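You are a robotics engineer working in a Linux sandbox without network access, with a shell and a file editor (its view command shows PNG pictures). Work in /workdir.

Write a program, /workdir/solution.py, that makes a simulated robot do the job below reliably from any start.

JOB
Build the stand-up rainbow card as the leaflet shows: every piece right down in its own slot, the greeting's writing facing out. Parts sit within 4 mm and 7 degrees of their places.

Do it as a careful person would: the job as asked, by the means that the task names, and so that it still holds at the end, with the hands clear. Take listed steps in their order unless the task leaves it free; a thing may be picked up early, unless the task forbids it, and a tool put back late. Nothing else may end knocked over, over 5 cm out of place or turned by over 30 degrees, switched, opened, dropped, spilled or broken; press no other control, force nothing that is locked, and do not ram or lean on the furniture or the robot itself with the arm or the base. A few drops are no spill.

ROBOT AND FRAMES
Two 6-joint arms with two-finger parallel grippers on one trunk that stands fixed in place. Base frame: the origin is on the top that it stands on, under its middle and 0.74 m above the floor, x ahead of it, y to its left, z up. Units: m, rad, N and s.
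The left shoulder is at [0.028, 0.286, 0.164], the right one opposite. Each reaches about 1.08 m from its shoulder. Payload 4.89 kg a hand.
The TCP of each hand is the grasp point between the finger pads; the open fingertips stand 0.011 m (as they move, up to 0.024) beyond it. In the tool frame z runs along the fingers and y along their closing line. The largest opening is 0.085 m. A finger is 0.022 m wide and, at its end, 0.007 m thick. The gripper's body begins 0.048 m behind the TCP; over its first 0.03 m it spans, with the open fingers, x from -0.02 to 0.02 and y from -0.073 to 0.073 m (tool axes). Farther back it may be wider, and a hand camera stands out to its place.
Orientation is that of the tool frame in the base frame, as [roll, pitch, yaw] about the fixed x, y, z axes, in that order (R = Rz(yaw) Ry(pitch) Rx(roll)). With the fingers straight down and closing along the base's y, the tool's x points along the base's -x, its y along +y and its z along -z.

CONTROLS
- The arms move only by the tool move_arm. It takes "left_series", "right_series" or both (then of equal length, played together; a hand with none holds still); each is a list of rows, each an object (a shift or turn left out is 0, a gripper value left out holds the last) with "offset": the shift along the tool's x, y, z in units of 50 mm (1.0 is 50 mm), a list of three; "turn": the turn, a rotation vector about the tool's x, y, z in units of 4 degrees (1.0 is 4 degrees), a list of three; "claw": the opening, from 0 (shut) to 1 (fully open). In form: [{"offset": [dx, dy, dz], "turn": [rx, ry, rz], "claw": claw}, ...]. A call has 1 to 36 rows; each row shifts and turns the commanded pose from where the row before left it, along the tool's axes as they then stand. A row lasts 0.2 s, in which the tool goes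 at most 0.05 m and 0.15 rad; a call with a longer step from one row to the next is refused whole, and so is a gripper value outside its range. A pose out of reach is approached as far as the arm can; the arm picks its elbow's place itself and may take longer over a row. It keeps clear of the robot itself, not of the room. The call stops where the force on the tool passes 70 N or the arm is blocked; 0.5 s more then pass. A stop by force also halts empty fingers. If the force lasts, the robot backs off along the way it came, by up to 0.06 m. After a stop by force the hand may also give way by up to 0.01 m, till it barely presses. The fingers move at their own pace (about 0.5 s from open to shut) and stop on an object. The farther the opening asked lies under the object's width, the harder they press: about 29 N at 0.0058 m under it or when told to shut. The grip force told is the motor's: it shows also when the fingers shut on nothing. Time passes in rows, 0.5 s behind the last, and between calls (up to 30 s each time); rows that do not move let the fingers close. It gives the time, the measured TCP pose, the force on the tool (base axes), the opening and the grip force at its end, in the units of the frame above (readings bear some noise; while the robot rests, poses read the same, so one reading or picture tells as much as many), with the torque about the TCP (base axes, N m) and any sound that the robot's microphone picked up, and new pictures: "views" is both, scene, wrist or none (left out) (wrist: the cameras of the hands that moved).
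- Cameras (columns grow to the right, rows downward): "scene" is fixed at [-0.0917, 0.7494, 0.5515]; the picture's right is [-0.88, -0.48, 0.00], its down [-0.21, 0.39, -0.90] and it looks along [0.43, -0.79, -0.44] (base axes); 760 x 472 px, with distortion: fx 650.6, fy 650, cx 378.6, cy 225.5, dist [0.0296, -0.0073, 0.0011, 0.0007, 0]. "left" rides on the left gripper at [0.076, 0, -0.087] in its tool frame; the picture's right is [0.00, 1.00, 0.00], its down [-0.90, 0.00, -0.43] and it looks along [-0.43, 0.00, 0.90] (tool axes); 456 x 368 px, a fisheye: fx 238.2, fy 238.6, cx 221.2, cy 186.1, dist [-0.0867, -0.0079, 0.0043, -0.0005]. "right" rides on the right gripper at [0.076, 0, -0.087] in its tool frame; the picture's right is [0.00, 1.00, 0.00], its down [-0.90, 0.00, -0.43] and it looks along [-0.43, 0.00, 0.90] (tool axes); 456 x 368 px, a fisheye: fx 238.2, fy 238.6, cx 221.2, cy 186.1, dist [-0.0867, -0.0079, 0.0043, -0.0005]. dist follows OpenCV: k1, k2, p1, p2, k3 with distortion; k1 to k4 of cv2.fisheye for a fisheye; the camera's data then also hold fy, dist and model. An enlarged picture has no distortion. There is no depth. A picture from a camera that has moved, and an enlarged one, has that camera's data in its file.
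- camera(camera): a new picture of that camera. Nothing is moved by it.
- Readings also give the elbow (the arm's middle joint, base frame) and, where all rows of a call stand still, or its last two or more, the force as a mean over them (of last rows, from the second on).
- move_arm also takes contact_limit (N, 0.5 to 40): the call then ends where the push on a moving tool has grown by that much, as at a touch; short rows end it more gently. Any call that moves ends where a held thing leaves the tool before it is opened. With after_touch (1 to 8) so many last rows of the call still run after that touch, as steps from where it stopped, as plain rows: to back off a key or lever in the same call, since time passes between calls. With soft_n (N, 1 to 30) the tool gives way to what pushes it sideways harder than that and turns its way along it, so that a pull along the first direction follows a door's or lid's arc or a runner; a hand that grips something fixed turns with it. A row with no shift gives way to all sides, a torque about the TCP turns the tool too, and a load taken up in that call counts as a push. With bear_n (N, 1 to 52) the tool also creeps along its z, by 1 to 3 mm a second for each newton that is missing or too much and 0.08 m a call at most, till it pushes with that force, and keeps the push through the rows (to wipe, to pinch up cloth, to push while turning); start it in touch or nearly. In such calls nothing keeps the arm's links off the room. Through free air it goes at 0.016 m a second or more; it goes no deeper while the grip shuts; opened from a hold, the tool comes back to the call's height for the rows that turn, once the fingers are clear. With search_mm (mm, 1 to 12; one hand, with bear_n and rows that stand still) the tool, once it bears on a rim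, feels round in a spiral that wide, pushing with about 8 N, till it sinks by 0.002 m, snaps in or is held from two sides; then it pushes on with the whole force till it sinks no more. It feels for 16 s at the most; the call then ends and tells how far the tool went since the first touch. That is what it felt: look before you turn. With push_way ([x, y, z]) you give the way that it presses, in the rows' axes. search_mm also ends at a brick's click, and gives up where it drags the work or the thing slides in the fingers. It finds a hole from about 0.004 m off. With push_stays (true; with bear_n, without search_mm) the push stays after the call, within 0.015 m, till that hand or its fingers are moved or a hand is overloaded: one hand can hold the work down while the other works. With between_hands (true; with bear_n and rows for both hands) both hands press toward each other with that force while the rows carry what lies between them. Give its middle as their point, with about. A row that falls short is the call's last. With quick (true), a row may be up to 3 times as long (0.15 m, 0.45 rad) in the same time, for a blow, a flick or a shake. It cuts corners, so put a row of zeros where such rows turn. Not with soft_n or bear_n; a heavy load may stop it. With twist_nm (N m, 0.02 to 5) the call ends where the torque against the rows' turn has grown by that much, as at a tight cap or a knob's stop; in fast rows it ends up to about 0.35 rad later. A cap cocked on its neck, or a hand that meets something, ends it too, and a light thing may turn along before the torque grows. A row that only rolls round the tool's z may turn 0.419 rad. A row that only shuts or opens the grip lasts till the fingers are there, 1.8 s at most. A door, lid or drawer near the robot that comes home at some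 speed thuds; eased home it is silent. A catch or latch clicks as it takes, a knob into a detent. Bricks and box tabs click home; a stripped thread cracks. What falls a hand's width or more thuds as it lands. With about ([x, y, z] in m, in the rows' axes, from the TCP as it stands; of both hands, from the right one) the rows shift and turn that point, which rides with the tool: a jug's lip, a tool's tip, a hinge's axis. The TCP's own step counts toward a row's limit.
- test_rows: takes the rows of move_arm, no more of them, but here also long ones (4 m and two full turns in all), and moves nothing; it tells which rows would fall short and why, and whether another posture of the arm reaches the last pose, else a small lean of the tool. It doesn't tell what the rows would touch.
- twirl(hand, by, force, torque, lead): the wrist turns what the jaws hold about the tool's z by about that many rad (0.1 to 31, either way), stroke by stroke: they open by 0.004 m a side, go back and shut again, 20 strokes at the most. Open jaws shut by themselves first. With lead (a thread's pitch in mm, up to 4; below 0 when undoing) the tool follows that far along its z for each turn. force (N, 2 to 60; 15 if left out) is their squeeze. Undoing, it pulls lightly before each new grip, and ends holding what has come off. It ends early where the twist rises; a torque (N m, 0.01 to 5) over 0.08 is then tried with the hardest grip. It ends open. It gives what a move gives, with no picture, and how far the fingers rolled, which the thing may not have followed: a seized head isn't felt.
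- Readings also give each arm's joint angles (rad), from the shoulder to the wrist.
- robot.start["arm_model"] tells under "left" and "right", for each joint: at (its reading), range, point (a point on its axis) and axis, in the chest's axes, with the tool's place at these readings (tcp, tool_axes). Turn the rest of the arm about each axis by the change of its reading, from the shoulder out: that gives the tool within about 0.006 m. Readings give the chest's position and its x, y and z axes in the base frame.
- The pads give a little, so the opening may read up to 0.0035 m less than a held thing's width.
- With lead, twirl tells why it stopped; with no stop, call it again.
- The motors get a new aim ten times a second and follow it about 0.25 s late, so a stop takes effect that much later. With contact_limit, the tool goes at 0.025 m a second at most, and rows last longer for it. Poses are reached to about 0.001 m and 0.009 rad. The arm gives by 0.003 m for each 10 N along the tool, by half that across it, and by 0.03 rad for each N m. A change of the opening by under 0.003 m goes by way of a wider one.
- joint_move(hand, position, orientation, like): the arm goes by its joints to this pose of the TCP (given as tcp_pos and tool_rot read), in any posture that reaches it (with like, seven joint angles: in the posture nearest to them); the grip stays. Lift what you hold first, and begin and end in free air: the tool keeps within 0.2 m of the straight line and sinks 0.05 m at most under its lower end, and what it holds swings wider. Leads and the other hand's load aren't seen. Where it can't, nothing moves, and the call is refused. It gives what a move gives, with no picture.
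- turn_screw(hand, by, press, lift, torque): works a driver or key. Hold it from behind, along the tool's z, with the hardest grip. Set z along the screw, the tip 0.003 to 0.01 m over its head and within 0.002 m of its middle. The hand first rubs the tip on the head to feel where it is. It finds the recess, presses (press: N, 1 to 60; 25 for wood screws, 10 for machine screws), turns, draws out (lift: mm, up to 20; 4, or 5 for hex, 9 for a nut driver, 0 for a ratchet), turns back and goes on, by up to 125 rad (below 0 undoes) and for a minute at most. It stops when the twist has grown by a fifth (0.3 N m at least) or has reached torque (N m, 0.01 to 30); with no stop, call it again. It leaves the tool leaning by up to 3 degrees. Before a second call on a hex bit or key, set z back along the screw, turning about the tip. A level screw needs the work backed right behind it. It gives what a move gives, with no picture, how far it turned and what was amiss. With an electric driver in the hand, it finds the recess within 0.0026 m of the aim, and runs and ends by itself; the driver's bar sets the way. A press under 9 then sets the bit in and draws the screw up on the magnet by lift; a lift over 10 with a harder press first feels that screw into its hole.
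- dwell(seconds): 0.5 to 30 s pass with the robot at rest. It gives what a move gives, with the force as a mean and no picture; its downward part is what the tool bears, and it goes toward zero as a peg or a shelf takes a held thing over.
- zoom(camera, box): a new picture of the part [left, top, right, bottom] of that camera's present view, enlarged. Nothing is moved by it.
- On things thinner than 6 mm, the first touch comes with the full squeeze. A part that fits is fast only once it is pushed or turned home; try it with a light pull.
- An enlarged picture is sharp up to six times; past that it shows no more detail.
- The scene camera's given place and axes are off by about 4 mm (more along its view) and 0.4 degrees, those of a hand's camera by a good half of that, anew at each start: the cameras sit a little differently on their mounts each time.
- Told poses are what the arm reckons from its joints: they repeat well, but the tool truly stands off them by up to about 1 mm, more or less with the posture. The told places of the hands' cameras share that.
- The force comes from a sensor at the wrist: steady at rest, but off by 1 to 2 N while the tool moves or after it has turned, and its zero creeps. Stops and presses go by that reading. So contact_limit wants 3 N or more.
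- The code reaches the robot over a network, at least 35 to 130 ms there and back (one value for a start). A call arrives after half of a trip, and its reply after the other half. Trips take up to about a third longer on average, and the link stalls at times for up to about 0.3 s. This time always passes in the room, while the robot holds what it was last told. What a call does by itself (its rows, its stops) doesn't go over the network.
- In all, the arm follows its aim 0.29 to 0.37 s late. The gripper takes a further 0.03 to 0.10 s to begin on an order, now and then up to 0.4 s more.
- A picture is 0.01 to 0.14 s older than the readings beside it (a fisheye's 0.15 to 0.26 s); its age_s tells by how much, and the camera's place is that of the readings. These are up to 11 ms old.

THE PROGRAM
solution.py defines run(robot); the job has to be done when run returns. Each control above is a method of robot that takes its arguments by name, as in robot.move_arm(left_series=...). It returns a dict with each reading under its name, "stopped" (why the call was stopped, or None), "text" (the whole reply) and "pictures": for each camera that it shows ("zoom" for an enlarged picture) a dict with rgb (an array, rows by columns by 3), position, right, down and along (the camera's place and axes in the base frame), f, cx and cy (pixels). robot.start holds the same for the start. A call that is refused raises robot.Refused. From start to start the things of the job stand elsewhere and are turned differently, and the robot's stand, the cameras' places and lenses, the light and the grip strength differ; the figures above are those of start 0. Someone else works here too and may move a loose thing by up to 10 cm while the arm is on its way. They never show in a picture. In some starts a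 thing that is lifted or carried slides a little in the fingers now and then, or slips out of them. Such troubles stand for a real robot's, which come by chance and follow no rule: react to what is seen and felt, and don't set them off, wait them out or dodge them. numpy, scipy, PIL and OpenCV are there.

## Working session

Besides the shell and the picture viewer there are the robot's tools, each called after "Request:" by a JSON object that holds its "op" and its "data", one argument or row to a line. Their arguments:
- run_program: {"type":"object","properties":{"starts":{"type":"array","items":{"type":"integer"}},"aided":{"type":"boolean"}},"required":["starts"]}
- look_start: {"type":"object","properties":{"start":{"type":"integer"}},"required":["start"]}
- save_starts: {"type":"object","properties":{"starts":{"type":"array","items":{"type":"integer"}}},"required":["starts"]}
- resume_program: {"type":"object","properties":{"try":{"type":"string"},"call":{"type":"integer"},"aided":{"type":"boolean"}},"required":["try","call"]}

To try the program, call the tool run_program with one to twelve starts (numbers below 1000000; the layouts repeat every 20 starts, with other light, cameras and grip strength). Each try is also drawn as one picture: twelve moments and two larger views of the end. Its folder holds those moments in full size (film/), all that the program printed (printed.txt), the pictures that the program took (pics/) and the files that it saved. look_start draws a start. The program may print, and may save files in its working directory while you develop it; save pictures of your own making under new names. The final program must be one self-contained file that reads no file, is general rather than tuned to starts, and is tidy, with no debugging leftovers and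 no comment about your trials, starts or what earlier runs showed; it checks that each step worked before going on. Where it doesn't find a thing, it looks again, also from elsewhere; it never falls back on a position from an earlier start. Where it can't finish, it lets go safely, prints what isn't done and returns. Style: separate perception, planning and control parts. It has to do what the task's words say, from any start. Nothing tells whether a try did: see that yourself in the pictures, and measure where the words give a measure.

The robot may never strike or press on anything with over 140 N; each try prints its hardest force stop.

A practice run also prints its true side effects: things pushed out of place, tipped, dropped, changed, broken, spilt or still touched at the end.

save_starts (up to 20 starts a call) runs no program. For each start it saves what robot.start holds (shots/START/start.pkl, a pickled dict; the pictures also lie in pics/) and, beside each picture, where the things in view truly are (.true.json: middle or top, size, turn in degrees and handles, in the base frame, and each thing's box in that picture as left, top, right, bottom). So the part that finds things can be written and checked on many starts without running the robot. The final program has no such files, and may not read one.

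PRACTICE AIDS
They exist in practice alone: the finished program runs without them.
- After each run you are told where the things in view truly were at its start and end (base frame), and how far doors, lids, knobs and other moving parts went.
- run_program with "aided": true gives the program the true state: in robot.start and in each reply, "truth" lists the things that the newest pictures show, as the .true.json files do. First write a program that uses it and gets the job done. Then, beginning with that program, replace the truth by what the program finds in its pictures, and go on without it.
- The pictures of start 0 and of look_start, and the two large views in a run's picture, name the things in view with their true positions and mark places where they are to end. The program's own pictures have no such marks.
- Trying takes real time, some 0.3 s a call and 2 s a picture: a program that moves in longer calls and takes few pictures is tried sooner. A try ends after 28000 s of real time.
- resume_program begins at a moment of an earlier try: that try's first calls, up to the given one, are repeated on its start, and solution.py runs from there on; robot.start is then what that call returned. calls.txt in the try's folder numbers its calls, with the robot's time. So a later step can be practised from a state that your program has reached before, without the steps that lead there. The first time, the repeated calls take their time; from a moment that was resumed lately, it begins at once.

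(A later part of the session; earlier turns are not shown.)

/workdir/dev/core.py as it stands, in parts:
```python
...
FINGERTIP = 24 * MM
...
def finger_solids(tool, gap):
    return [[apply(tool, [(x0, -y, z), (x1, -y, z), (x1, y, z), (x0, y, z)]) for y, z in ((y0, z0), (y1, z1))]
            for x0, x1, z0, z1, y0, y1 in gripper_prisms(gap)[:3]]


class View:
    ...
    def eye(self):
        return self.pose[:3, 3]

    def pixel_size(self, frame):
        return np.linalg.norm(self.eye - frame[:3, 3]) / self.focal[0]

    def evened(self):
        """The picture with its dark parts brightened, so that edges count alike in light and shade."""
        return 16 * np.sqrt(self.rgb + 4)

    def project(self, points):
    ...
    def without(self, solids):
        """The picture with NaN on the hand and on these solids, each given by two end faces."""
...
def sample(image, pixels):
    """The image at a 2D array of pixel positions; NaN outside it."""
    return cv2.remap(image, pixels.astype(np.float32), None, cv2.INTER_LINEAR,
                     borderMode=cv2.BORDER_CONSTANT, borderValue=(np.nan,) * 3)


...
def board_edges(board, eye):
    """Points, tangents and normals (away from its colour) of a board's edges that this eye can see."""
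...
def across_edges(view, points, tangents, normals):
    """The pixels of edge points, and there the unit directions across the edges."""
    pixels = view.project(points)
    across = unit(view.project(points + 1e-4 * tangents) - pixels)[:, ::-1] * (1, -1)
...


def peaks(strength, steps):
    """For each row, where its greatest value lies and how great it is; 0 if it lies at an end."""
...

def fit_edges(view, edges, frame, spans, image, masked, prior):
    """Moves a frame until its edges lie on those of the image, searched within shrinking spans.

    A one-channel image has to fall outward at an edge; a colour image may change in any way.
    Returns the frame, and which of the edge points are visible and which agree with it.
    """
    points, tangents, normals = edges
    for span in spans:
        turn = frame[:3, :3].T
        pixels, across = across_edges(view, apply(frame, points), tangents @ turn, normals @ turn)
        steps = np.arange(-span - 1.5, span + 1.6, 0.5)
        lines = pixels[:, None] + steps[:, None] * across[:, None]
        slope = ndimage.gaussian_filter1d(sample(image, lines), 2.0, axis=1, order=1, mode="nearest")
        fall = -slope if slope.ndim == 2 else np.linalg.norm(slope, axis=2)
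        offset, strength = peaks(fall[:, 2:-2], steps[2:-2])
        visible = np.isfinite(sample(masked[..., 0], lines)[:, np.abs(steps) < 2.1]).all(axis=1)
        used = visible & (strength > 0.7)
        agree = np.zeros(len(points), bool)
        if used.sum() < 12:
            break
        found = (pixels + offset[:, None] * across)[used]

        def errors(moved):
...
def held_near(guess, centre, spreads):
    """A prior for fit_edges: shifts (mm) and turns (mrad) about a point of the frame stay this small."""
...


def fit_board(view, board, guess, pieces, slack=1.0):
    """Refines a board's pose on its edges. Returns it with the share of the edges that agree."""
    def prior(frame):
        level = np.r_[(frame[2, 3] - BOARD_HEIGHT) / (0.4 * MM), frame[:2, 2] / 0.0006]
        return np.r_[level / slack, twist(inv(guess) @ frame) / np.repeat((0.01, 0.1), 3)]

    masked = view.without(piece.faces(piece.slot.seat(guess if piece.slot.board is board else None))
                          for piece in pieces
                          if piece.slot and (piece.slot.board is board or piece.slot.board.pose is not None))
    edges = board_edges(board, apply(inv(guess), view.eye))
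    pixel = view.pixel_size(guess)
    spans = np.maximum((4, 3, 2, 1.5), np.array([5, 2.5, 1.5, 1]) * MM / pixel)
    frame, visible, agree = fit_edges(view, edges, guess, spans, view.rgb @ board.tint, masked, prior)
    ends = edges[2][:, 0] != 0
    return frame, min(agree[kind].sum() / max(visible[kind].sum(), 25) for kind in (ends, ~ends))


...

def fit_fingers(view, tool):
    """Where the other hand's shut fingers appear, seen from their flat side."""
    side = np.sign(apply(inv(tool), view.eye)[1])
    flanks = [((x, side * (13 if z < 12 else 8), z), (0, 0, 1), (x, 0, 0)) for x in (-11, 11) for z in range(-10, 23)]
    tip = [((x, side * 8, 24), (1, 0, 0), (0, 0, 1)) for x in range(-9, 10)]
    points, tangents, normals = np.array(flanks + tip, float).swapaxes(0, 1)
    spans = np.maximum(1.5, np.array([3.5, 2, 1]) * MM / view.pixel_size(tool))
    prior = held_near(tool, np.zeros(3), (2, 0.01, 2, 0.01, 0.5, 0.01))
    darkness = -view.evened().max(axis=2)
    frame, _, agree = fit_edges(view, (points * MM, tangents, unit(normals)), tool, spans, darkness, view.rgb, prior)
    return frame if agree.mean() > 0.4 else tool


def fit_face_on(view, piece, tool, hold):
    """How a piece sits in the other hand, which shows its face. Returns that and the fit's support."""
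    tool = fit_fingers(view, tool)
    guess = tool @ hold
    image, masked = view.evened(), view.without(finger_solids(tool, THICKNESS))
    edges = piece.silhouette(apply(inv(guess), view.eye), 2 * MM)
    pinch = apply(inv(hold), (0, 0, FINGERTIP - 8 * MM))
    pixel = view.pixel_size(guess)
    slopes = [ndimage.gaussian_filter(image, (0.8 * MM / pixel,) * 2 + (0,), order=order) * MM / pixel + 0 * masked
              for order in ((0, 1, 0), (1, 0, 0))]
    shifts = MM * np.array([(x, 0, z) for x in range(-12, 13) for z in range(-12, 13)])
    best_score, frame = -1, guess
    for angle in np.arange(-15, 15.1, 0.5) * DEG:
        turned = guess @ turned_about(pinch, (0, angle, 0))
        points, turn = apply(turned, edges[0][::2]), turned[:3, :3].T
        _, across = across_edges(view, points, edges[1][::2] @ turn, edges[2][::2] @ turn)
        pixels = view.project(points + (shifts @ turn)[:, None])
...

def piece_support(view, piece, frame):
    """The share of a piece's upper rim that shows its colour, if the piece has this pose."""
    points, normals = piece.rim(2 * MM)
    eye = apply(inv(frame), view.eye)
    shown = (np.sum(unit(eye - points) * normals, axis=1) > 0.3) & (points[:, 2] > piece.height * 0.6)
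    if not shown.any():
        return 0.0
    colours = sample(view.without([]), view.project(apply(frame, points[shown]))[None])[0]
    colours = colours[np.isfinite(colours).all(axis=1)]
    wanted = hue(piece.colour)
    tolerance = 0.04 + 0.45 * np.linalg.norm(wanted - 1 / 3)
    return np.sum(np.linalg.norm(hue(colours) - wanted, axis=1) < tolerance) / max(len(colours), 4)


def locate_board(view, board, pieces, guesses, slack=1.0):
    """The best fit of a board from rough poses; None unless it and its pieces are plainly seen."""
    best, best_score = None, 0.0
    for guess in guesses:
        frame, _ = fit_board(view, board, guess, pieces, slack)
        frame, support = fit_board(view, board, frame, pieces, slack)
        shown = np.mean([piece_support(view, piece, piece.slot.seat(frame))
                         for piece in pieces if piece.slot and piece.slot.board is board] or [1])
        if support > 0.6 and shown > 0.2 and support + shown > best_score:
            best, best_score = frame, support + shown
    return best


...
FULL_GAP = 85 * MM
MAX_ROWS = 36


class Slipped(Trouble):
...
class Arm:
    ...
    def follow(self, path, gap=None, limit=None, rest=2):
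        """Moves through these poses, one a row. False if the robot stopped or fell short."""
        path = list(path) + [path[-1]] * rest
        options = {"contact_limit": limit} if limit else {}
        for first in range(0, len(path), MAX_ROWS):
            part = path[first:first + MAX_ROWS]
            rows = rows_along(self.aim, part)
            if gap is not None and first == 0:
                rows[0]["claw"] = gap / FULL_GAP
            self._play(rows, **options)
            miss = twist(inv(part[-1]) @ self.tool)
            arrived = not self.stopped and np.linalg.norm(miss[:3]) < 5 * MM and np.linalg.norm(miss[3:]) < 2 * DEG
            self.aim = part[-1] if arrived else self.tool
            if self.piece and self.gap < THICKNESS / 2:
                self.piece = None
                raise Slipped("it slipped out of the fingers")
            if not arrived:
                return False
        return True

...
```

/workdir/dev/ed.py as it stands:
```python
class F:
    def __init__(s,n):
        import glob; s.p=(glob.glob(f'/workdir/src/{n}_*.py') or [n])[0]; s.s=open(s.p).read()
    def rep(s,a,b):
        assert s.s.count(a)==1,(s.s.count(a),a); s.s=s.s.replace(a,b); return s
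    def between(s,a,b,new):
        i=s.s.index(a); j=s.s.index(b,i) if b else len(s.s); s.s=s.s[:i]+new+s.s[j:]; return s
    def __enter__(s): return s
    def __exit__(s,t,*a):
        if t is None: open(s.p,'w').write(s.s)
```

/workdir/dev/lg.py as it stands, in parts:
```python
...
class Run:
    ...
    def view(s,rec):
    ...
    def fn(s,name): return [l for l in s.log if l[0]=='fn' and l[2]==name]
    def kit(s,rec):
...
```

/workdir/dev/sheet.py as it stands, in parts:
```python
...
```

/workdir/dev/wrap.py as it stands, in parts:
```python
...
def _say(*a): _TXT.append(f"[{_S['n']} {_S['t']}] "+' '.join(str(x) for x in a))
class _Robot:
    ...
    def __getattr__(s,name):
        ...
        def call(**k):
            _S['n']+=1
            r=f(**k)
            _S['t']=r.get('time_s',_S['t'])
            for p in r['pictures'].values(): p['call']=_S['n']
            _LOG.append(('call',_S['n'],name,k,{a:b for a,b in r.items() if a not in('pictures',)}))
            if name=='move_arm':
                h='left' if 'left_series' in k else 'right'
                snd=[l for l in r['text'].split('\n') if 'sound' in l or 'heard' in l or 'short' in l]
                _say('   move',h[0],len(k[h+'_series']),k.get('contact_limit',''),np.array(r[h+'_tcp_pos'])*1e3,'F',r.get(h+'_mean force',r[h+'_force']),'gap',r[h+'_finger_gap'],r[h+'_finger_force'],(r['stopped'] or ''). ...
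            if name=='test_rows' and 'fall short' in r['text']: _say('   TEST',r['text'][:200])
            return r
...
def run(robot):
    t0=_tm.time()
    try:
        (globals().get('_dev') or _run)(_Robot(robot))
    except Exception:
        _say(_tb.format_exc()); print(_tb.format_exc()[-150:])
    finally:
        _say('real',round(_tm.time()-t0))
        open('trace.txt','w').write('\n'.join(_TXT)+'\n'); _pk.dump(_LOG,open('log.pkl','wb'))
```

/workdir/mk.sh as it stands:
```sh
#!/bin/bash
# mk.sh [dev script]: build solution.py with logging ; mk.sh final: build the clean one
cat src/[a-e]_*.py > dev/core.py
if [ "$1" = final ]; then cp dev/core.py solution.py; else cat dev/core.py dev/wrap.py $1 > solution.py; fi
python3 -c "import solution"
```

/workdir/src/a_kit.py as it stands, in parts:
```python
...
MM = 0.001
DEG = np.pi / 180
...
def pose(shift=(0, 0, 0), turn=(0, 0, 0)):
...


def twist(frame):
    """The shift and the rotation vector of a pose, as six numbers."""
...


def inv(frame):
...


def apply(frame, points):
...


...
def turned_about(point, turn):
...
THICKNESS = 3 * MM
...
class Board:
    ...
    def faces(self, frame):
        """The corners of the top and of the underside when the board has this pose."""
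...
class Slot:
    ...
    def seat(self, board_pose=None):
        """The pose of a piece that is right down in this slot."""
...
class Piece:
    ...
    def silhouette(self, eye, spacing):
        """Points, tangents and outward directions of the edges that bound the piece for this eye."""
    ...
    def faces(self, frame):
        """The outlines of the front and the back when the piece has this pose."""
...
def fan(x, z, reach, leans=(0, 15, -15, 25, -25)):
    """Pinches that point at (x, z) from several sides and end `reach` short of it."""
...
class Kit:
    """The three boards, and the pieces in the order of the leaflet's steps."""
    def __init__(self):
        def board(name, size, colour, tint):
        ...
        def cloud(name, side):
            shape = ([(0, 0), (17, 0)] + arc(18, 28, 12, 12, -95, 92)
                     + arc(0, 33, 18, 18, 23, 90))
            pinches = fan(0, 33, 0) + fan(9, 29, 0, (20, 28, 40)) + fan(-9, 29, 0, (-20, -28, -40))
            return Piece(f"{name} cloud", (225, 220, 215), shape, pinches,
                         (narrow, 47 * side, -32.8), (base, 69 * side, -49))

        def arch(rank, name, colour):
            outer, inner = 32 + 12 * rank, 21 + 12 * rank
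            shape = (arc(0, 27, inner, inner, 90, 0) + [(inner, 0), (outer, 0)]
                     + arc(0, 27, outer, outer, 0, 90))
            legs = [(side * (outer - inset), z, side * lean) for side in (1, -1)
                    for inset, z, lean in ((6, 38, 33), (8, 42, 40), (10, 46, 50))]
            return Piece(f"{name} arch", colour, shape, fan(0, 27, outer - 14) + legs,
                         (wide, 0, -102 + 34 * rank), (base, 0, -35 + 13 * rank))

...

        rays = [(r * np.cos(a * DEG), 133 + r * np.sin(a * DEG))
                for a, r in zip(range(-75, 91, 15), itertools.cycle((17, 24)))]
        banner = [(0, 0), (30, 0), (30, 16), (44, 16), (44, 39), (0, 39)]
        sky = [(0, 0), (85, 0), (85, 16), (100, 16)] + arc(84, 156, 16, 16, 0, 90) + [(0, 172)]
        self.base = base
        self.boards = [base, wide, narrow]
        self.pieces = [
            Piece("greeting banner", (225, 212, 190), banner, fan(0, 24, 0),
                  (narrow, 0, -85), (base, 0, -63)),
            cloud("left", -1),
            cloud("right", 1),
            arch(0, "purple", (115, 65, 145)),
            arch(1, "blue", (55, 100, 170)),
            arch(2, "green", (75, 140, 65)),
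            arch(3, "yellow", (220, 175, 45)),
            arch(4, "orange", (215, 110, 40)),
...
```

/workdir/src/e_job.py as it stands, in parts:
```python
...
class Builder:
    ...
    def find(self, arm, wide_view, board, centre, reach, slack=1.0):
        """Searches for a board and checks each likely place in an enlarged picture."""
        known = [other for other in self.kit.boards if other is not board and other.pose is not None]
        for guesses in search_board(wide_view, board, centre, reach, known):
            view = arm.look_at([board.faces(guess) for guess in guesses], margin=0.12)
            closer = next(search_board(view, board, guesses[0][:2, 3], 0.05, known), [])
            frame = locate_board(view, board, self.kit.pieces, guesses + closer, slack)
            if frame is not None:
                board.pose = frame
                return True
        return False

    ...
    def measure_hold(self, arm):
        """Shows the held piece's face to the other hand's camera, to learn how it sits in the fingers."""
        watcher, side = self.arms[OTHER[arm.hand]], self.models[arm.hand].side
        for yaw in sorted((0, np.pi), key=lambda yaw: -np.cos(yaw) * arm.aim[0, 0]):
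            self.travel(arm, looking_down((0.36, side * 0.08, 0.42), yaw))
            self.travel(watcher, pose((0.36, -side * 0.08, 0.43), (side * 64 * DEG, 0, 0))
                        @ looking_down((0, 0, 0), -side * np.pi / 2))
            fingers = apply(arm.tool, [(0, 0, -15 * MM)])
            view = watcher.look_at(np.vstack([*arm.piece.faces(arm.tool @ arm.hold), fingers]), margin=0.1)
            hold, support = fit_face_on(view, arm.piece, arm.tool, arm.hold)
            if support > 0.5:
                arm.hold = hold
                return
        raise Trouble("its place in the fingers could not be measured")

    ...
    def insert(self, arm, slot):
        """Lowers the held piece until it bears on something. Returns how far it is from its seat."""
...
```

```bash
cd /workdir && python3 - <<'E'
import sys;sys.path.insert(0,'/workdir/dev')
from ed import F
with F('a') as f:
    f.rep("21 + 12 * rank","20 + 12 * rank").rep("outer - 14)","outer - 17)").rep("fan(0, 24, 0)","fan(0, 22, 0)")
    f.rep("fan(0, 33, 0) + fan(9, 29, 0, (20, 28, 40)) + fan(-9, 29, 0,","fan(0, 31, 0) + fan(9, 27, 0, (20, 28, 40)) + fan(-9, 27, 0,")
with F('d') as f:
    f.between("            miss = twist(inv(part[-1])","            if self.piece and self.gap","""            misses = [twist(inv(tool) @ self.tool) for tool in [self.aim] + part]
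            arrived = not self.stopped and np.all(np.abs(misses[-1]) < 6 * PLAY)
            row = len(part) if arrived else np.argmin(np.linalg.norm(misses / PLAY, axis=1))
            excess = misses[row] - np.clip(misses[row], -PLAY, PLAY)
            self.aim = ([self.aim] + part)[row] @ pose(excess[:3], excess[3:])
""")
    f.rep("MAX_ROWS = 36\n","MAX_ROWS = 36\nPLAY = np.repeat((1.2 * MM, 0.007), 3)\n")
with F('b') as f:
    f.between("def fit_fingers","def piece_support",'''def fit_fingers(view, tool):
    """Where the other hand's shut fingers appear, seen from their flat side."""
    side = np.sign(apply(inv(tool), view.eye)[1])
    flanks = [(MM * np.array([11 * x, 8 * side, z]), (0, 0, 1), (x, 0, 0)) for x in (-1, 1) for z in range(-10, 19)]
    spans = np.maximum(1.5, np.array([3, 1.5, 1]) * MM / view.pixel_size(tool))
    prior = held_near(tool, np.zeros(3), (2, 0.01, 0.01, 0.01, 0.5, 0.01))
    frame, _, agree = fit_edges(view, np.array(flanks).swapaxes(0, 1), tool, spans,
                                -view.evened().max(axis=2), view.without([]), prior)
    return frame if agree.mean() > 0.4 else tool


def fit_face_on(view, piece, tool, hold):
    """How a piece sits in the other hand, which shows its face. Returns that and the fit's support."""
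    tool = fit_fingers(view, tool)
    guess = tool @ hold
    image, masked = view.evened(), view.without(finger_solids(tool, THICKNESS))
    edges = piece.silhouette(apply(inv(guess), view.eye), 2 * MM)
    pinch = apply(inv(hold), (0, 0, FINGERTIP - 8 * MM))
    turned = [guess @ turned_about(pinch, (0, angle, 0)) for angle in np.arange(-15, 15.1, 0.5) * DEG]
    frame = search_edges(view, edges, turned, (0, 2), MM, image, masked)
    spans = np.maximum(1.5, np.array([2.5, 1.5, 1]) * MM / view.pixel_size(guess))
    prior = held_near(frame, pinch, (5, 0.3, 5, 0.3, 50, 0.3))
    frame, visible, agree = fit_edges(view, edges, frame, spans, image, masked, prior)
    change = twist(pose(-pinch) @ inv(guess) @ frame @ pose(pinch))
    slide = pose(change[:3] * (1, 0, 1)) @ turned_about(pinch, change[3:] * (0, 1, 0))
    return hold @ slide, agree.sum() / max(visible.sum(), len(agree) / 2)


''')
    f.rep('''def fit_edges(view''','''def edge_strength(slope):
    """A one-channel image has to fall outward at an edge; a colour image may change in any way."""
    return -slope if slope.ndim == 2 else np.linalg.norm(slope, axis=2)


def search_edges(view, edges, frames, axes, step, image, masked):
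    """Which of the frames, shifted up to 12 steps along two of its axes, puts the edges on the image's."""
    points, tangents, normals = edges[:, ::edges.shape[1] // 150 + 1]
    scale = step / view.pixel_size(frames[0])
    blurred = cv2.GaussianBlur(image, (0, 0), 0.8 * scale)
    blurred[np.isnan(masked[..., 0])] = np.nan
    shifts = step * np.array(list(itertools.product(range(-12, 13), repeat=2))) @ np.eye(3)[list(axes)]
    best, best_score = frames[0], -np.inf
    for frame in frames:
        placed, turn = apply(frame, points), frame[:3, :3].T
        across = across_edges(view, placed, tangents @ turn, normals @ turn)[1] * scale / 2
        pixels = view.project(placed + (shifts @ turn)[:, None])
        slope = sample(blurred, pixels + across) - sample(blurred, pixels - across)
        scores = np.nansum(np.tanh(edge_strength(slope) / 12), axis=1)
        if scores.max() > best_score:
            best, best_score = frame @ pose(shifts[scores.argmax()]), scores.max()
    return best


def fit_edges(view''')
    f.rep('''    A one-channel image has to fall outward at an edge; a colour image may change in any way.
    Returns''','''    Returns''')
    f.rep('''        fall = -slope if slope.ndim == 2 else np.linalg.norm(slope, axis=2)
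        offset, strength = peaks(fall[:, 2:-2]''','''        offset, strength = peaks(edge_strength(slope)[:, 2:-2]''')
    f.rep('''def fit_board(view''','''def behind_pieces(view, board, frame, pieces):
    """The picture with NaN where standing pieces hide the board, if it has this pose."""
    return view.without(piece.faces(piece.slot.seat(frame if piece.slot.board is board else None))
                        for piece in pieces
                        if piece.slot and (piece.slot.board is board or piece.slot.board.pose is not None))


def fit_board(view''')
    f.between("    masked = view.without(piece.faces(piece.slot.seat(guess","    edges = board_edges","    masked = behind_pieces(view, board, guess, pieces)\n")
    f.rep('''        frame, _ = fit_board(view, board, guess, pieces, slack)
''','''        turned = [guess @ pose(turn=(0, 0, angle)) for angle in np.arange(-6, 7, 1.5) * DEG]
        frame = search_edges(view, board_edges(board, apply(inv(guess), view.eye)), turned, (0, 1), 2.2 * MM,
                             view.rgb @ board.tint, behind_pieces(view, board, guess, pieces))
        frame, _ = fit_board(view, board, frame, pieces, slack)
''')
with F('e') as f:
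    f.rep("guesses + closer, slack)","closer or guesses, slack)").rep("-side * 0.08, 0.43)","-side * 0.08, 0.44)")
with F('dev/wrap.py') as f:
    f.rep("            r=f(**k)\n","            t0=_tm.time();s0=_S['t'];r=f(**k);_S.setdefault('real',[]).append((name,r.get('time_s',s0)-s0,_tm.time()-t0))\n")
    f.rep("_say('real',round(_tm.time()-t0))","_say('real',round(_tm.time()-t0),{n:np.sum([(1,b,c) for a,b,c in _S.get('real',[]) if a==n],axis=0) for n in('move_arm','zoom','camera','test_rows')})")
E
./mk.sh; cat > dev/u10.py <<'E'
from lg import *
import time
for name in sys.argv[1:]:
    r=Run(name)
    for l in r.fn('locate_board'):
        v=r.view(l[3][0]);k=r.kit(l[3][2]);b=[b for b in k.boards if b.name==l[3][1][1]][0];t=time.time()
        res=[]
        fb=core.fit_board
        def spy(*a): 
            x=fb(*a);res.append(round(x[1],2));return x
        core.fit_board=spy
        f=core.locate_board(v,b,k.pieces,l[3][3][-4:],l[3][4]);core.fit_board=fb
        print(name,l[1],b.name,None if f is None else (twist(f)*1e3,np.array([piece_support(v,p,p.slot.seat(f)) for p in k.pieces if p.slot and p.slot.board is b])),np.array(res[1::2]),round(time.time()-t,1))
    for l in r.fn('fit_face_on'):
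        v=r.view(l[3][0]);p=[p for p in Kit().pieces if p.name==l[3][1][1]][0];h,s=fit_face_on(v,p,l[3][2],l[3][3]);print(l[1],p.name,twist(inv(l[3][2])@fit_fingers(v,l[3][2]))*1e3,twist(inv(l[3][3])@h)*1e3,s)
E
python3 dev/u10.py 14:6 14:13
```

```text
14:6 6 card base (array([ 302.83,   62.62,   17.04,    0.88,    1.56, -588.07]), array([], dtype=float64)) [0.46 0.92 0.1  0.1 ] 0.7
14:6 7 wide rack (array([  347.2 ,   359.8 ,    16.68,    -3.94,    -2.25, -1674.99]), array([1., 1., 1., 1., 1., 1., 1.])) [0.51 1.   0.13 0.3 ] 0.7
14:6 8 wide rack None [0.5  0.6  0.18 0.26] 0.6
14:6 9 narrow rack None [0.5  0.55 0.44 0.44] 0.7
14:6 10 narrow rack None [0.33 0.56 0.47 0.5 ] 0.6
14:6 12 wide rack None [0.15 0.31 0.27 0.07] 0.7
14:6 13 wide rack None [0.08 0.1  0.27 0.07] 0.8
14:6 14 narrow rack (array([  338.74,  -189.13,    23.3 ,    -1.35,     0.41, -1613.68]), array([1. , 1. , 1. , 0.3, 0. , 0. , 1. ])) [0.69 1.   0.36 0.29] 0.5
14:6 18 wide rack (array([  347.63,   361.39,    15.81,   -10.75,     0.02, -1672.7 ]), array([1.  , 1.  , 1.  , 1.  , 1.  , 1.  , 0.44])) [0.84 1.   0.34 0.29] 0.8
184 green arch [ 0.49 -0.    0.    0.   -0.    0.  ] [ 0.41  0.   -6.2  -0.   -4.35 -0.  ] 1.0
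246 orange arch [-0.2   0.   -0.    0.   -0.01 -0.  ] [-0.82  0.   -2.93 -0.   10.26  0.  ] 0.9635036496350365
14:13 6 card base (array([ 241.26,   67.41,   19.22,   -3.97,   -0.99, -710.19]), array([], dtype=float64)) [0.45 0.92 0.12 0.1 ] 0.7
14:13 7 wide rack (array([  346.45,   313.49,    17.74,     3.29,     1.47, -1560.19]), array([1.  , 1.  , 1.  , 1.  , 1.  , 1.  , 0.92])) [0.41 0.89 0.27 0.19] 0.9
14:13 8 wide rack None [0.49 0.46 0.21 0.11] 0.9
14:13 9 narrow rack None [0.55 0.5  0.44 0.47] 0.7
14:13 10 narrow rack None [0.45 0.48 0.54 0.5 ] 0.7
14:13 12 wide rack None [0.19 0.3  0.08 0.29] 0.8
14:13 13 wide rack None [0.1  0.17 0.08 0.28] 0.8
14:13 14 narrow rack (array([  355.71,  -190.05,    16.75,     2.78,    -1.19, -1538.95]), array([1.  , 1.  , 0.97, 0.28, 0.  , 0.  , 1.  ])) [0.73 1.   0.27 0.41] 0.5
14:13 18 wide rack (array([  346.41,   314.19,    16.84,     4.15,    -2.99, -1561.59]), array([1., 1., 1., 1., 1., 1., 1.])) [0.67 0.83 0.3  0.15] 0.8
14:13 19 wide rack None [0.41 0.56 0.28 0.11] 0.8
14:13 24 wide rack (array([  345.85,   313.73,    18.69,    -2.93,    -8.06, -1559.28]), array([1.  , 1.  , 1.  , 1.  , 1.  , 1.  , 0.95])) [0.43 0.93 0.22 0.25] 0.7
14:13 25 wide rack None [0.39 0.56 0.18 0.19] 0.8
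```

```bash
cd /workdir && wc -l src/*.py && cat src/a_kit.py && cat mk.sh
```

```text
  234 src/a_kit.py
  341 src/b_see.py
  278 src/c_plan.py
  108 src/d_control.py
  293 src/e_job.py
 1254 total
"""Builds the stand-up rainbow card: fourteen flat pieces go from two racks into a slotted base.

The file has five parts: the kit's shapes, perception, planning, control and the job itself.
Poses are 4x4 matrices; lengths are metres, or millimetres where they are multiplied by MM.
"""
import itertools
from dataclasses import dataclass

import cv2
import numpy as np
from scipy import ndimage
from scipy.optimize import least_squares
from scipy.spatial import cKDTree
from scipy.spatial.distance import cdist
from scipy.spatial.transform import Rotation

MM = 0.001
DEG = np.pi / 180
HANDS = ("left", "right")
OTHER = {"left": "right", "right": "left"}


class Trouble(Exception):
    """A step did not work."""


def pose(shift=(0, 0, 0), turn=(0, 0, 0)):
    result = np.eye(4)
    result[:3, :3] = cv2.Rodrigues(np.array(turn, float))[0]
    result[:3, 3] = shift
    return result


def twist(frame):
    """The shift and the rotation vector of a pose, as six numbers."""
    return np.r_[frame[:3, 3], Rotation.from_matrix(frame[:3, :3]).as_rotvec()]


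def inv(frame):
    return np.linalg.inv(frame)


def apply(frame, points):
    return np.asarray(points) @ frame[:3, :3].T + frame[:3, 3]


def raised(frame, height):
    return pose((0, 0, height)) @ frame


def turned_about(point, turn):
    return pose(point, turn) @ pose(-np.asarray(point))


def wrapped(angle):
    return (angle + np.pi) % (2 * np.pi) - np.pi


def unit(vectors):
    return vectors / (np.linalg.norm(vectors, axis=-1, keepdims=True) + 1e-12)


# ======================================================================================
# The kit
#
# A board's frame lies in the middle of its top face, x along the slots and y to the back.
# A piece's frame lies in the middle of its lower edge and has the axes of its board.
# ======================================================================================

BOARD_HEIGHT = 19 * MM
SLOT_DEPTH = 15 * MM
SLOT_WIDTH = 5.2 * MM
SLOT_EXCESS = 2.8 * MM
THICKNESS = 3 * MM


@dataclass(eq=False)
class Board:
    name: str
    size: np.ndarray
    colour: np.ndarray
    tint: np.ndarray
    slots: list
    pose: np.ndarray = None

    def faces(self, frame):
        """The corners of the top and of the underside when the board has this pose."""
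        corners = self.size / 2 * np.array([(1, 1), (-1, 1), (-1, -1), (1, -1)])
        return [apply(frame, np.insert(corners, 2, z, axis=1)) for z in (0, -BOARD_HEIGHT)]


@dataclass(eq=False)
class Slot:
    board: Board
    x: float
    y: float
    length: float

    def seat(self, board_pose=None):
        """The pose of a piece that is right down in this slot."""
        return (self.board.pose if board_pose is None else board_pose) @ pose((self.x, self.y, -SLOT_DEPTH))


class Piece:
    """A flat piece. `pinches` are places (x, z) for the fingertips, each with the hand's lean."""

    def __init__(self, name, colour, half_outline, pinches, home, goal):
        half = np.array(half_outline, float) * MM
        self.name = name
        self.colour = np.array(colour, float)
        self.outline = np.vstack([half, half[::-1] * (-1, 1)])
        self.half_width, self.height = half.max(axis=0)
        self.half_foot = half[half[:, 1] == 0, 0].max()
        self.pinches = np.array(pinches, float) * (MM, MM, DEG)
        self.home, self.goal = self._cut_slot(*home), self._cut_slot(*goal)
        self.slot = self.home
        self.points = self._cover(4 * MM)

    def _cut_slot(self, board, x, y):
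        board.slots.append(Slot(board, x * MM, y * MM, 2 * self.half_foot + SLOT_EXCESS))
        return board.slots[-1]

    def _cover(self, spacing):
        contour = self.outline.astype(np.float32)
        grid = itertools.product(np.arange(-self.half_width, self.half_width, 2 * spacing),
                                 np.arange(0, self.height, 2 * spacing))
        inner = [(x, 0, z) for x, z in grid if cv2.pointPolygonTest(contour, (x, z), True) > THICKNESS]
        rim, normals = self.rim(spacing)
        return np.vstack([rim - normals * THICKNESS / 2] + inner)

    def rim(self, spacing):
        """Points along the outline in the piece's frame, and their outward normals."""
        ring = np.vstack([self.outline, self.outline[:1]])
        way = np.r_[0, np.cumsum(np.linalg.norm(np.diff(ring, axis=0), axis=1))]

        def at(stations):
            x, z = (np.interp(stations, way, column) for column in ring.T)
            return np.c_[x, np.zeros_like(x), z]

        stations = np.arange(spacing / 2, way[-1] - spacing / 4, spacing)
        along = unit(at(stations + 1e-5) - at(stations))
        return at(stations), np.cross((0, 1, 0), along)

    def silhouette(self, eye, spacing):
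        """Points, tangents and outward directions of the edges that bound the piece for this eye."""
        points, normals = self.rim(spacing)
        rim_shown = np.sum((eye - points) * normals, axis=1) > 0
        edges = []
        for side in (-1, 1):
            face = np.array([0, side, 0])
            keep = rim_shown != (eye @ face > THICKNESS / 2)
            edges.append(np.array([points + face * THICKNESS / 2, np.cross(normals, face), normals + face])[:, keep])
        return np.hstack(edges)

    def faces(self, frame):
        """The outlines of the front and the back when the piece has this pose."""
        return [apply(frame, np.insert(self.outline, 1, y, axis=1))
                for y in (-THICKNESS / 2, THICKNESS / 2)]


def arc(x, z, across, up, first, last):
    angles = np.linspace(first, last, int(abs(last - first) / 5) + 2) * DEG
    return list(zip(x + across * np.cos(angles), z + up * np.sin(angles)))


def fan(x, z, reach, leans=(0, 15, -15, 25, -25)):
    """Pinches that point at (x, z) from several sides and end `reach` short of it."""
    return [(x + reach * np.sin(lean * DEG), z + reach * np.cos(lean * DEG), lean) for lean in leans]


class Kit:
    """The three boards, and the pieces in the order of the leaflet's steps."""

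    def __init__(self):
        def board(name, size, colour, tint):
            return Board(name, np.array(size) * MM, np.array(colour, float), np.float32(tint), [])

        wood = (200, 165, 120), (1, 0, -1)
        base = board("card base", (210, 145), (130, 160, 95), (-0.5, 1, -0.5))
        wide = board("wide rack", (210, 235), *wood)
        narrow = board("narrow rack", (170, 235), *wood)
        foot = [(0, 0), (9, 0), (9, 15), (3, 15)]

        def cloud(name, side):
            shape = ([(0, 0), (17, 0)] + arc(18, 28, 12, 12, -95, 92)
                     + arc(0, 33, 18, 18, 23, 90))
            pinches = fan(0, 31, 0) + fan(9, 27, 0, (20, 28, 40)) + fan(-9, 27, 0, (-20, -28, -40))
            return Piece(f"{name} cloud", (225, 220, 215), shape, pinches,
                         (narrow, 47 * side, -32.8), (base, 69 * side, -49))

        def arch(rank, name, colour):
            outer, inner = 32 + 12 * rank, 20 + 12 * rank
            shape = (arc(0, 27, inner, inner, 90, 0) + [(inner, 0), (outer, 0)]
                     + arc(0, 27, outer, outer, 0, 90))
            legs = [(side * (outer - inset), z, side * lean) for side in (1, -1)
                    for inset, z, lean in ((6, 38, 33), (8, 42, 40), (10, 46, 50))]
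            return Piece(f"{name} arch", colour, shape, fan(0, 27, outer - 17) + legs,
                         (wide, 0, -102 + 34 * rank), (base, 0, -35 + 13 * rank))

        def balloon(name, colour, height, home, x):
            shape = foot + arc(0, height - 17.5, 15, 17.5, -78.5, 90)
            return Piece(f"{name} balloon", colour, shape, fan(0, height - 17.5, -4),
                         (narrow, *home), (base, x, 45))

        rays = [(r * np.cos(a * DEG), 133 + r * np.sin(a * DEG))
                for a, r in zip(range(-75, 91, 15), itertools.cycle((17, 24)))]
        banner = [(0, 0), (30, 0), (30, 16), (44, 16), (44, 39), (0, 39)]
        sky = [(0, 0), (85, 0), (85, 16), (100, 16)] + arc(84, 156, 16, 16, 0, 90) + [(0, 172)]
        self.base = base
        self.boards = [base, wide, narrow]
        self.pieces = [
            Piece("greeting banner", (225, 212, 190), banner, fan(0, 22, 0),
                  (narrow, 0, -85), (base, 0, -63)),
            cloud("left", -1),
            cloud("right", 1),
            arch(0, "purple", (115, 65, 145)),
            arch(1, "blue", (55, 100, 170)),
            arch(2, "green", (75, 140, 65)),
            arch(3, "yellow", (220, 175, 45)),
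            arch(4, "orange", (215, 110, 40)),
            arch(5, "red", (185, 45, 45)),
            Piece("sun", (225, 170, 35), foot + [(3, 113)] + rays, fan(0, 133, -2),
                  (narrow, -40, 84.2), (base, -68, 45)),
            balloon("purple", (145, 90, 175), 163, (40, 84.2), -8),
            balloon("teal", (45, 145, 135), 157, (42, 24.2), 50),
            balloon("pink", (215, 90, 140), 133, (-42, 24.2), 83),
            Piece("sky panel", (150, 180, 205), sky, fan(21, 152, 0) + fan(-34, 152, 0),
                  (wide, 0, 102), (base, 0, 60)),
        ]

    def standing(self):
        return [piece for piece in self.pieces if piece.slot and piece.slot.board.pose is not None]


#!/bin/bash
# mk.sh [dev script]: build solution.py with logging ; mk.sh final: build the clean one
cat src/[a-e]_*.py > dev/core.py
if [ "$1" = final ]; then cp dev/core.py solution.py; else cat dev/core.py dev/wrap.py $1 > solution.py; fi
python3 -c "import solution"
```

```bash
cd /workdir && cat src/c_plan.py
```

```text
# ======================================================================================
# Planning
# ======================================================================================

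FINGERS_DOWN = pose(turn=(np.pi, 0, 0))
PICK_GAP = 12 * MM
RELEASE_GAP = 7 * MM
LIFT_OUT = SLOT_DEPTH + 10 * MM


def looking_down(position, yaw=np.pi):
    return pose(position, (0, 0, yaw)) @ FINGERS_DOWN


def line(start, end, step=45 * MM):
    """Poses from just after the start to the end, each within one row of the one before."""
    change = twist(inv(start) @ end)
    count = int(max(np.linalg.norm(change[:3]) / step, np.linalg.norm(change[3:]) / (3 * step))) + 1
    return [start @ pose(change[:3] * k / count, change[3:] * k / count) for k in range(1, count + 1)]


def chain(start, end, radius, count):
    """A row of spheres (x, y, z, radius)."""
    return np.c_[np.linspace(start, end, count), np.full(count, radius)]


def prism_clearance(prisms, spheres):
    """The least distance between any of the prisms and any of the spheres, in the prisms' frame."""
    if not len(spheres):
        return np.inf
    x, y, z, radius = spheres.T[:, :, None]
    x0, x1, z0, z1, y0, y1 = prisms.T
    slope = (y1 - y0) / (z1 - z0)
    side = (np.abs(y) - y0 - slope * (np.clip(z, z0, z1) - z0)) / np.hypot(1, slope)
    beyond = np.array([np.maximum(x0 - x, x - x1), side, np.maximum(z0 - z, z - z1)])
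    distance = np.linalg.norm(np.maximum(beyond, 0), axis=0) + np.minimum(beyond.max(axis=0), 0)
    return (distance - radius).min()


def sphere_clearance(first, second):
    return (cdist(first[:, :3], second[:, :3]) - first[:, 3:] - second[:, 3]).min()


def seen_from(frame, spheres):
    return np.c_[apply(inv(frame), spheres[:, :3]), spheres[:, 3]]


@dataclass
class Posture:
    """An arm at one tool pose: its last joint's angle, and its links as spheres."""
    roll: float
    upper: np.ndarray
    lower: np.ndarray
    hand: np.ndarray

    def spheres(self):
        return np.vstack([self.upper, self.lower, self.hand])


class Kinematics:
    """One arm in its usual posture: elbow up, shoulder toward the robot's middle."""

    def __init__(self, model, chest):
        points, axes = np.array(model["point"]) + chest, np.array(model["axis"])

        def length(first, second):
            return np.linalg.norm(np.cross(points[second] - points[first], axes[1]))

        self.origin = points[0]
        self.side = np.sign(self.origin[1])
        self.offset = abs((points[5] - points[0]) @ axes[1])
        self.upper_arm, self.forearm, self.wrist = length(1, 3), length(3, 4), length(5, 6)
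        self.tool_length = np.linalg.norm(model["tcp"] + chest - points[6])
        self.bend_range = model["range"][3]
        self.roll_limit = model["range"][6][1] - 0.08
        self.column = chain(self.origin - (0, 0, 0.13), self.origin, 0.066, 4)

    def posture(self, tool):
        """None if the pose is out of reach."""
        up, along, tcp = np.array([0, 0, 1.0]), tool[:3, 2], tool[:3, 3]
        centre = tcp - self.tool_length * along
        x, y, _ = centre - self.origin
        if np.hypot(x, y) < self.offset + 0.03:
            return None
        heading = np.arctan2(y, x) + self.side * np.arcsin(self.offset / np.hypot(x, y))
        ahead = np.array([np.cos(heading), np.sin(heading), 0])
        inward = self.side * np.cross(ahead, up)
        forward = self.side * np.cross(inward, along)
        if np.linalg.norm(forward) < 0.25:
            return None
        forward = unit(forward)
        knee = centre - self.wrist * forward
        end = knee - self.offset * inward
        span = np.linalg.norm(end - self.origin)
        a, b = self.upper_arm, self.forearm
        bend = np.arccos(np.clip((span ** 2 - a ** 2 - b ** 2) / (2 * a * b), -1, 1))
        if not self.bend_range[0] + 0.25 < bend < self.bend_range[1] - 0.03:
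            return None
        rise = (np.arctan2((end - self.origin) @ up, (end - self.origin) @ ahead)
                + np.arctan2(b * np.sin(bend), a + b * np.cos(bend)))
        elbow = self.origin + a * (np.cos(rise) * ahead + np.sin(rise) * up)
        upper = [self.column,
                 chain(self.origin + 0.04 * inward, self.origin + 0.16 * inward, 0.062, 4),
                 chain(self.origin + 0.138 * inward, elbow + 0.138 * inward, 0.052, 12),
                 chain(elbow + 0.02 * inward, elbow + 0.15 * inward, 0.062, 4)]
        lower = [chain(elbow, end, 0.044, 12),
                 chain(end - 0.02 * inward, knee, 0.044, 5),
                 chain(knee - 0.02 * forward, centre, 0.044, 4),
                 chain(centre - 0.02 * along, centre + 0.08 * along, 0.044, 4)]
        hand = np.c_[apply(tool, [(0, 0, 0), (0, 0, -0.08), (0.07, 0, -0.1)]), (0.03, 0.07, 0.035)]
        roll = np.arctan2(np.cross(-forward, tool[:3, 0]) @ along, -forward @ tool[:3, 0])
        return Posture(roll, np.vstack(upper), np.vstack(lower), hand)

    def sweep(self, start, end):
        """Poses on an arc about the shoulder, turning the way that the wrist can; None if none."""
        def polar(tool):
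            x, y, z = tool[:3, 3] - self.origin
            lean = np.cross((0, 0, -1), tool[:3, 2])
            lean = unit(lean) * np.arctan2(np.linalg.norm(lean), -tool[2, 2])
            upright = pose(turn=-lean) @ tool
            bearing = self.side * (wrapped(self.side * np.arctan2(y, x) - 0.5) + 0.5)
            return np.r_[np.hypot(x, y), bearing, z, np.arctan2(upright[1, 0], upright[0, 0]), lean]

        def tool_at(radius, bearing, z, yaw, *lean):
            position = self.origin + (radius * np.cos(bearing), radius * np.sin(bearing), z)
            return pose(position, lean) @ looking_down((0, 0, 0), yaw)

        first, last = polar(start), polar(end)
        short_turn = wrapped(last[3] - first[3])
        for turn in (short_turn, short_turn - np.copysign(2 * np.pi, short_turn)):
            last[3] = first[3] + turn
            change = last - first
            way = np.linalg.norm(change[:3] * (1, max(first[0], last[0]), 1))
            count = int(max(way / 0.045, (abs(turn) + np.linalg.norm(change[4:])) / 0.14)) + 1
            path = [tool_at(*values) for values in np.linspace(first, last, count + 1)]
            postures = [self.posture(tool) for tool in path[1:]]
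            if all(postures) and np.abs(np.unwrap([p.roll for p in postures])).max() < self.roll_limit:
                return path[1:]
        return None

    def parking(self, heading, height):
        """A pose out of the way, with the arm turned outward by this angle."""
        turn = pose(self.origin * (1, 1, 0), (0, 0, self.side * heading))
        return turn @ looking_down((0.36, -self.side * self.offset, height))


class Surroundings:
    """What an arm has to keep clear of: boards, standing pieces, the leaflet and the trunk."""

    def __init__(self, kit, arms, ignored=None):
        self.arms = arms
        self.trunk = np.vstack([chain((-0.1, 0, 0.085), (0.035, 0, 0.085), 0.035, 6),
                                chain((-0.01, 0, 0.02), (-0.01, 0, 0.05), 0.05, 2),
                                chain((-0.01, 0, 0.1), (-0.19, 0, 0.9), 0.022, 30)])
        things, self.top = [], BOARD_HEIGHT
        for piece in kit.standing():
            if piece is not ignored:
                sway = THICKNESS / 2 + 0.008 * piece.points[:, 2]
                things.append(np.c_[apply(piece.slot.seat(), piece.points), sway])
                self.top = max(self.top, things[-1][:, 2].max())
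        for board in kit.boards:
            steps = [np.linspace(-half, half, 12) for half in board.size / 2 - 0.008]
            grid = [(x, y, -BOARD_HEIGHT / 2) for x, y in itertools.product(*steps)]
            things.append(np.c_[apply(board.pose, grid), np.full(len(grid), BOARD_HEIGHT / 2)])
        self.things = np.vstack(things)
        self.tree = cKDTree(self.things[:, :3])
        self.leaflet_foot = np.mean([board.pose[0, 3] + board.size[1] / 2 + 0.008
                                     for board in kit.boards if board is not kit.base])

    def _room_clearance(self, spheres):
        """To the table, and to the leaflet, which leans back from behind the racks."""
        x, _, z, radius = spheres.T
        slope = (self.leaflet_foot - x) * np.cos(27 * DEG) + z * np.sin(27 * DEG)
        return (np.minimum(np.maximum(slope, z - 0.27), z + 0.02) - radius).min()

    def clearance(self, hand, tool, gap, load=None):
        """The room to spare at this tool pose; `load` is a held piece with its pose on the tool."""
        posture = self.arms[hand].posture(tool)
        if posture is None or abs(posture.roll) > self.arms[hand].roll_limit:
            return -np.inf
        robot = np.vstack([self.trunk, self.arms[OTHER[hand]].column])
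        bulky = np.vstack([robot, posture.upper]) + (0, 0, 0, 6 * MM)
        links = np.vstack([posture.upper[4:], posture.lower])
        near = np.vstack([self.things[self.tree.query_ball_point(apply(tool, (0, 0, -0.06)), 0.14)], bulky])
        spare = [prism_clearance(gripper_prisms(gap), seen_from(tool, near)),
                 sphere_clearance(links, robot) - 10 * MM,
                 sphere_clearance(posture.lower[-12:], posture.upper) - 3 * MM,
                 (self.tree.query(links[:, :3])[0] - links[:, 3]).min() - 8 * MM,
                 self._room_clearance(np.vstack([links, posture.hand]))]
        if load:
            piece, hold = load
            body = np.c_[apply(tool @ hold, piece.points), np.full(len(piece.points), 4 * MM)]
            spare += [self.tree.query(body[:, :3])[0].min() - 7 * MM,
                      sphere_clearance(body, bulky), self._room_clearance(body)]
        return min(spare)

    def headroom(self, hand, tool, gap):
        """The least room to spare on the way straight down to this tool pose."""
        return min(self.clearance(hand, raised(tool, lift), gap) for lift in (0, 0.012, 0.025, 0.045, 0.07))

    def is_free(self, hand, path, gap, load=None, margin=0.0):
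        return all(self.clearance(hand, tool, gap, load) > margin for tool in path)

    def viewpoint(self, hand, point, offset, roll):
        """A free pose, fingers down and wrist at this angle, with the point near that tool offset."""
        for shift in (0, 0.03, -0.03, 0.06, 0.09, 0.12):
            spot = looking_down(point + (shift, 0, offset[2]))
            posture = self.arms[hand].posture(spot)
            if posture:
                spot = spot @ pose(turn=(0, 0, roll - posture.roll)) @ pose((-offset[0], -offset[1], 0))
                if self.is_free(hand, [spot, raised(spot, 0.06)], PICK_GAP, margin=10 * MM):
                    return spot
        return None

    def route(self, hand, start, goal, gap, load=None):
        """Poses up from the start and across to above the goal; None if there is no free way."""
        def height_for(tool, level):
            lowest = apply(tool, [(x, 0, FINGERTIP) for x in (-11 * MM, 11 * MM)])[:, 2].min()
            if load:
                lowest = min(lowest, apply(tool @ load[1], load[0].points)[:, 2].min())
            return max(level - lowest, 0.0)

        levels = np.arange(self.top + 0.02, 0.035, -0.035)
        for leaving, arriving in sorted(itertools.product(levels, levels), key=sum, reverse=True):
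            up, over = raised(start, height_for(start, leaving)), raised(goal, height_for(goal, arriving))
            if not (self.arms[hand].posture(up) and self.arms[hand].posture(over)):
                continue
            across = self.arms[hand].sweep(up, over)
            if across and self.is_free(hand, across, gap, load, 4 * MM):
                return line(start, up) + across
        return None

    def way_aside(self, hand, start, gap, busy_now, busy_path):
        """Poses that take this hand's arm out of the other one's path; None if there are none."""
        arm, busy = self.arms[hand], self.arms[OTHER[hand]]
        swept = np.vstack([posture.spheres() for posture in map(busy.posture, busy_path) if posture])

        def apart(tool, spheres):
            return sphere_clearance(arm.posture(tool).spheres(), spheres) > 15 * MM

        def out_of_the_way(tool):
            return sphere_clearance(arm.posture(tool).spheres()[5:], swept) > 20 * MM

        if out_of_the_way(start):
            return []
        standing = busy.posture(busy_now).spheres()
        for heading, height in itertools.product((10, 40, 75, -15, 110, 170), (0.42, 0.62)):
            spot = arm.parking(heading * DEG, height)
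            path = out_of_the_way(spot) and self.route(hand, start, spot, gap)
            if path and all(apart(tool, standing) for tool in path):
                return path
        return None


@dataclass
class Grip:
    """A way to take a piece: a hand, and the tool's pose in the piece's frame."""
    hand: str
    on_piece: np.ndarray
    cost: float


def grips_for(piece, room, last_hand):
    """The grips that fit both at the piece's slot and at its goal, best first."""
    here, there = piece.slot.seat(), piece.goal.seat()
    near_hand = "left" if here[1, 3] > there[1, 3] else "right"
    grips = []
    for hand, (x, z, lean), yaw in itertools.product(HANDS, piece.pinches, (0, np.pi)):
        on_piece = pose((x, 0, z), (0, lean, 0)) @ looking_down((0, 0, FINGERTIP), yaw)
        spare = room.headroom(hand, there @ on_piece, RELEASE_GAP)
        if spare > 0:
            spare = min(spare, room.headroom(hand, here @ on_piece, PICK_GAP))
        if spare > 0:
            cost = (lean / (15 * DEG)) ** 2 + (hand != near_hand) + 0.5 * (hand != last_hand)
            grips.append(Grip(hand, on_piece, cost + max(0.0, 2 - spare / (2 * MM))))
    return sorted(grips, key=lambda grip: grip.cost)
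```

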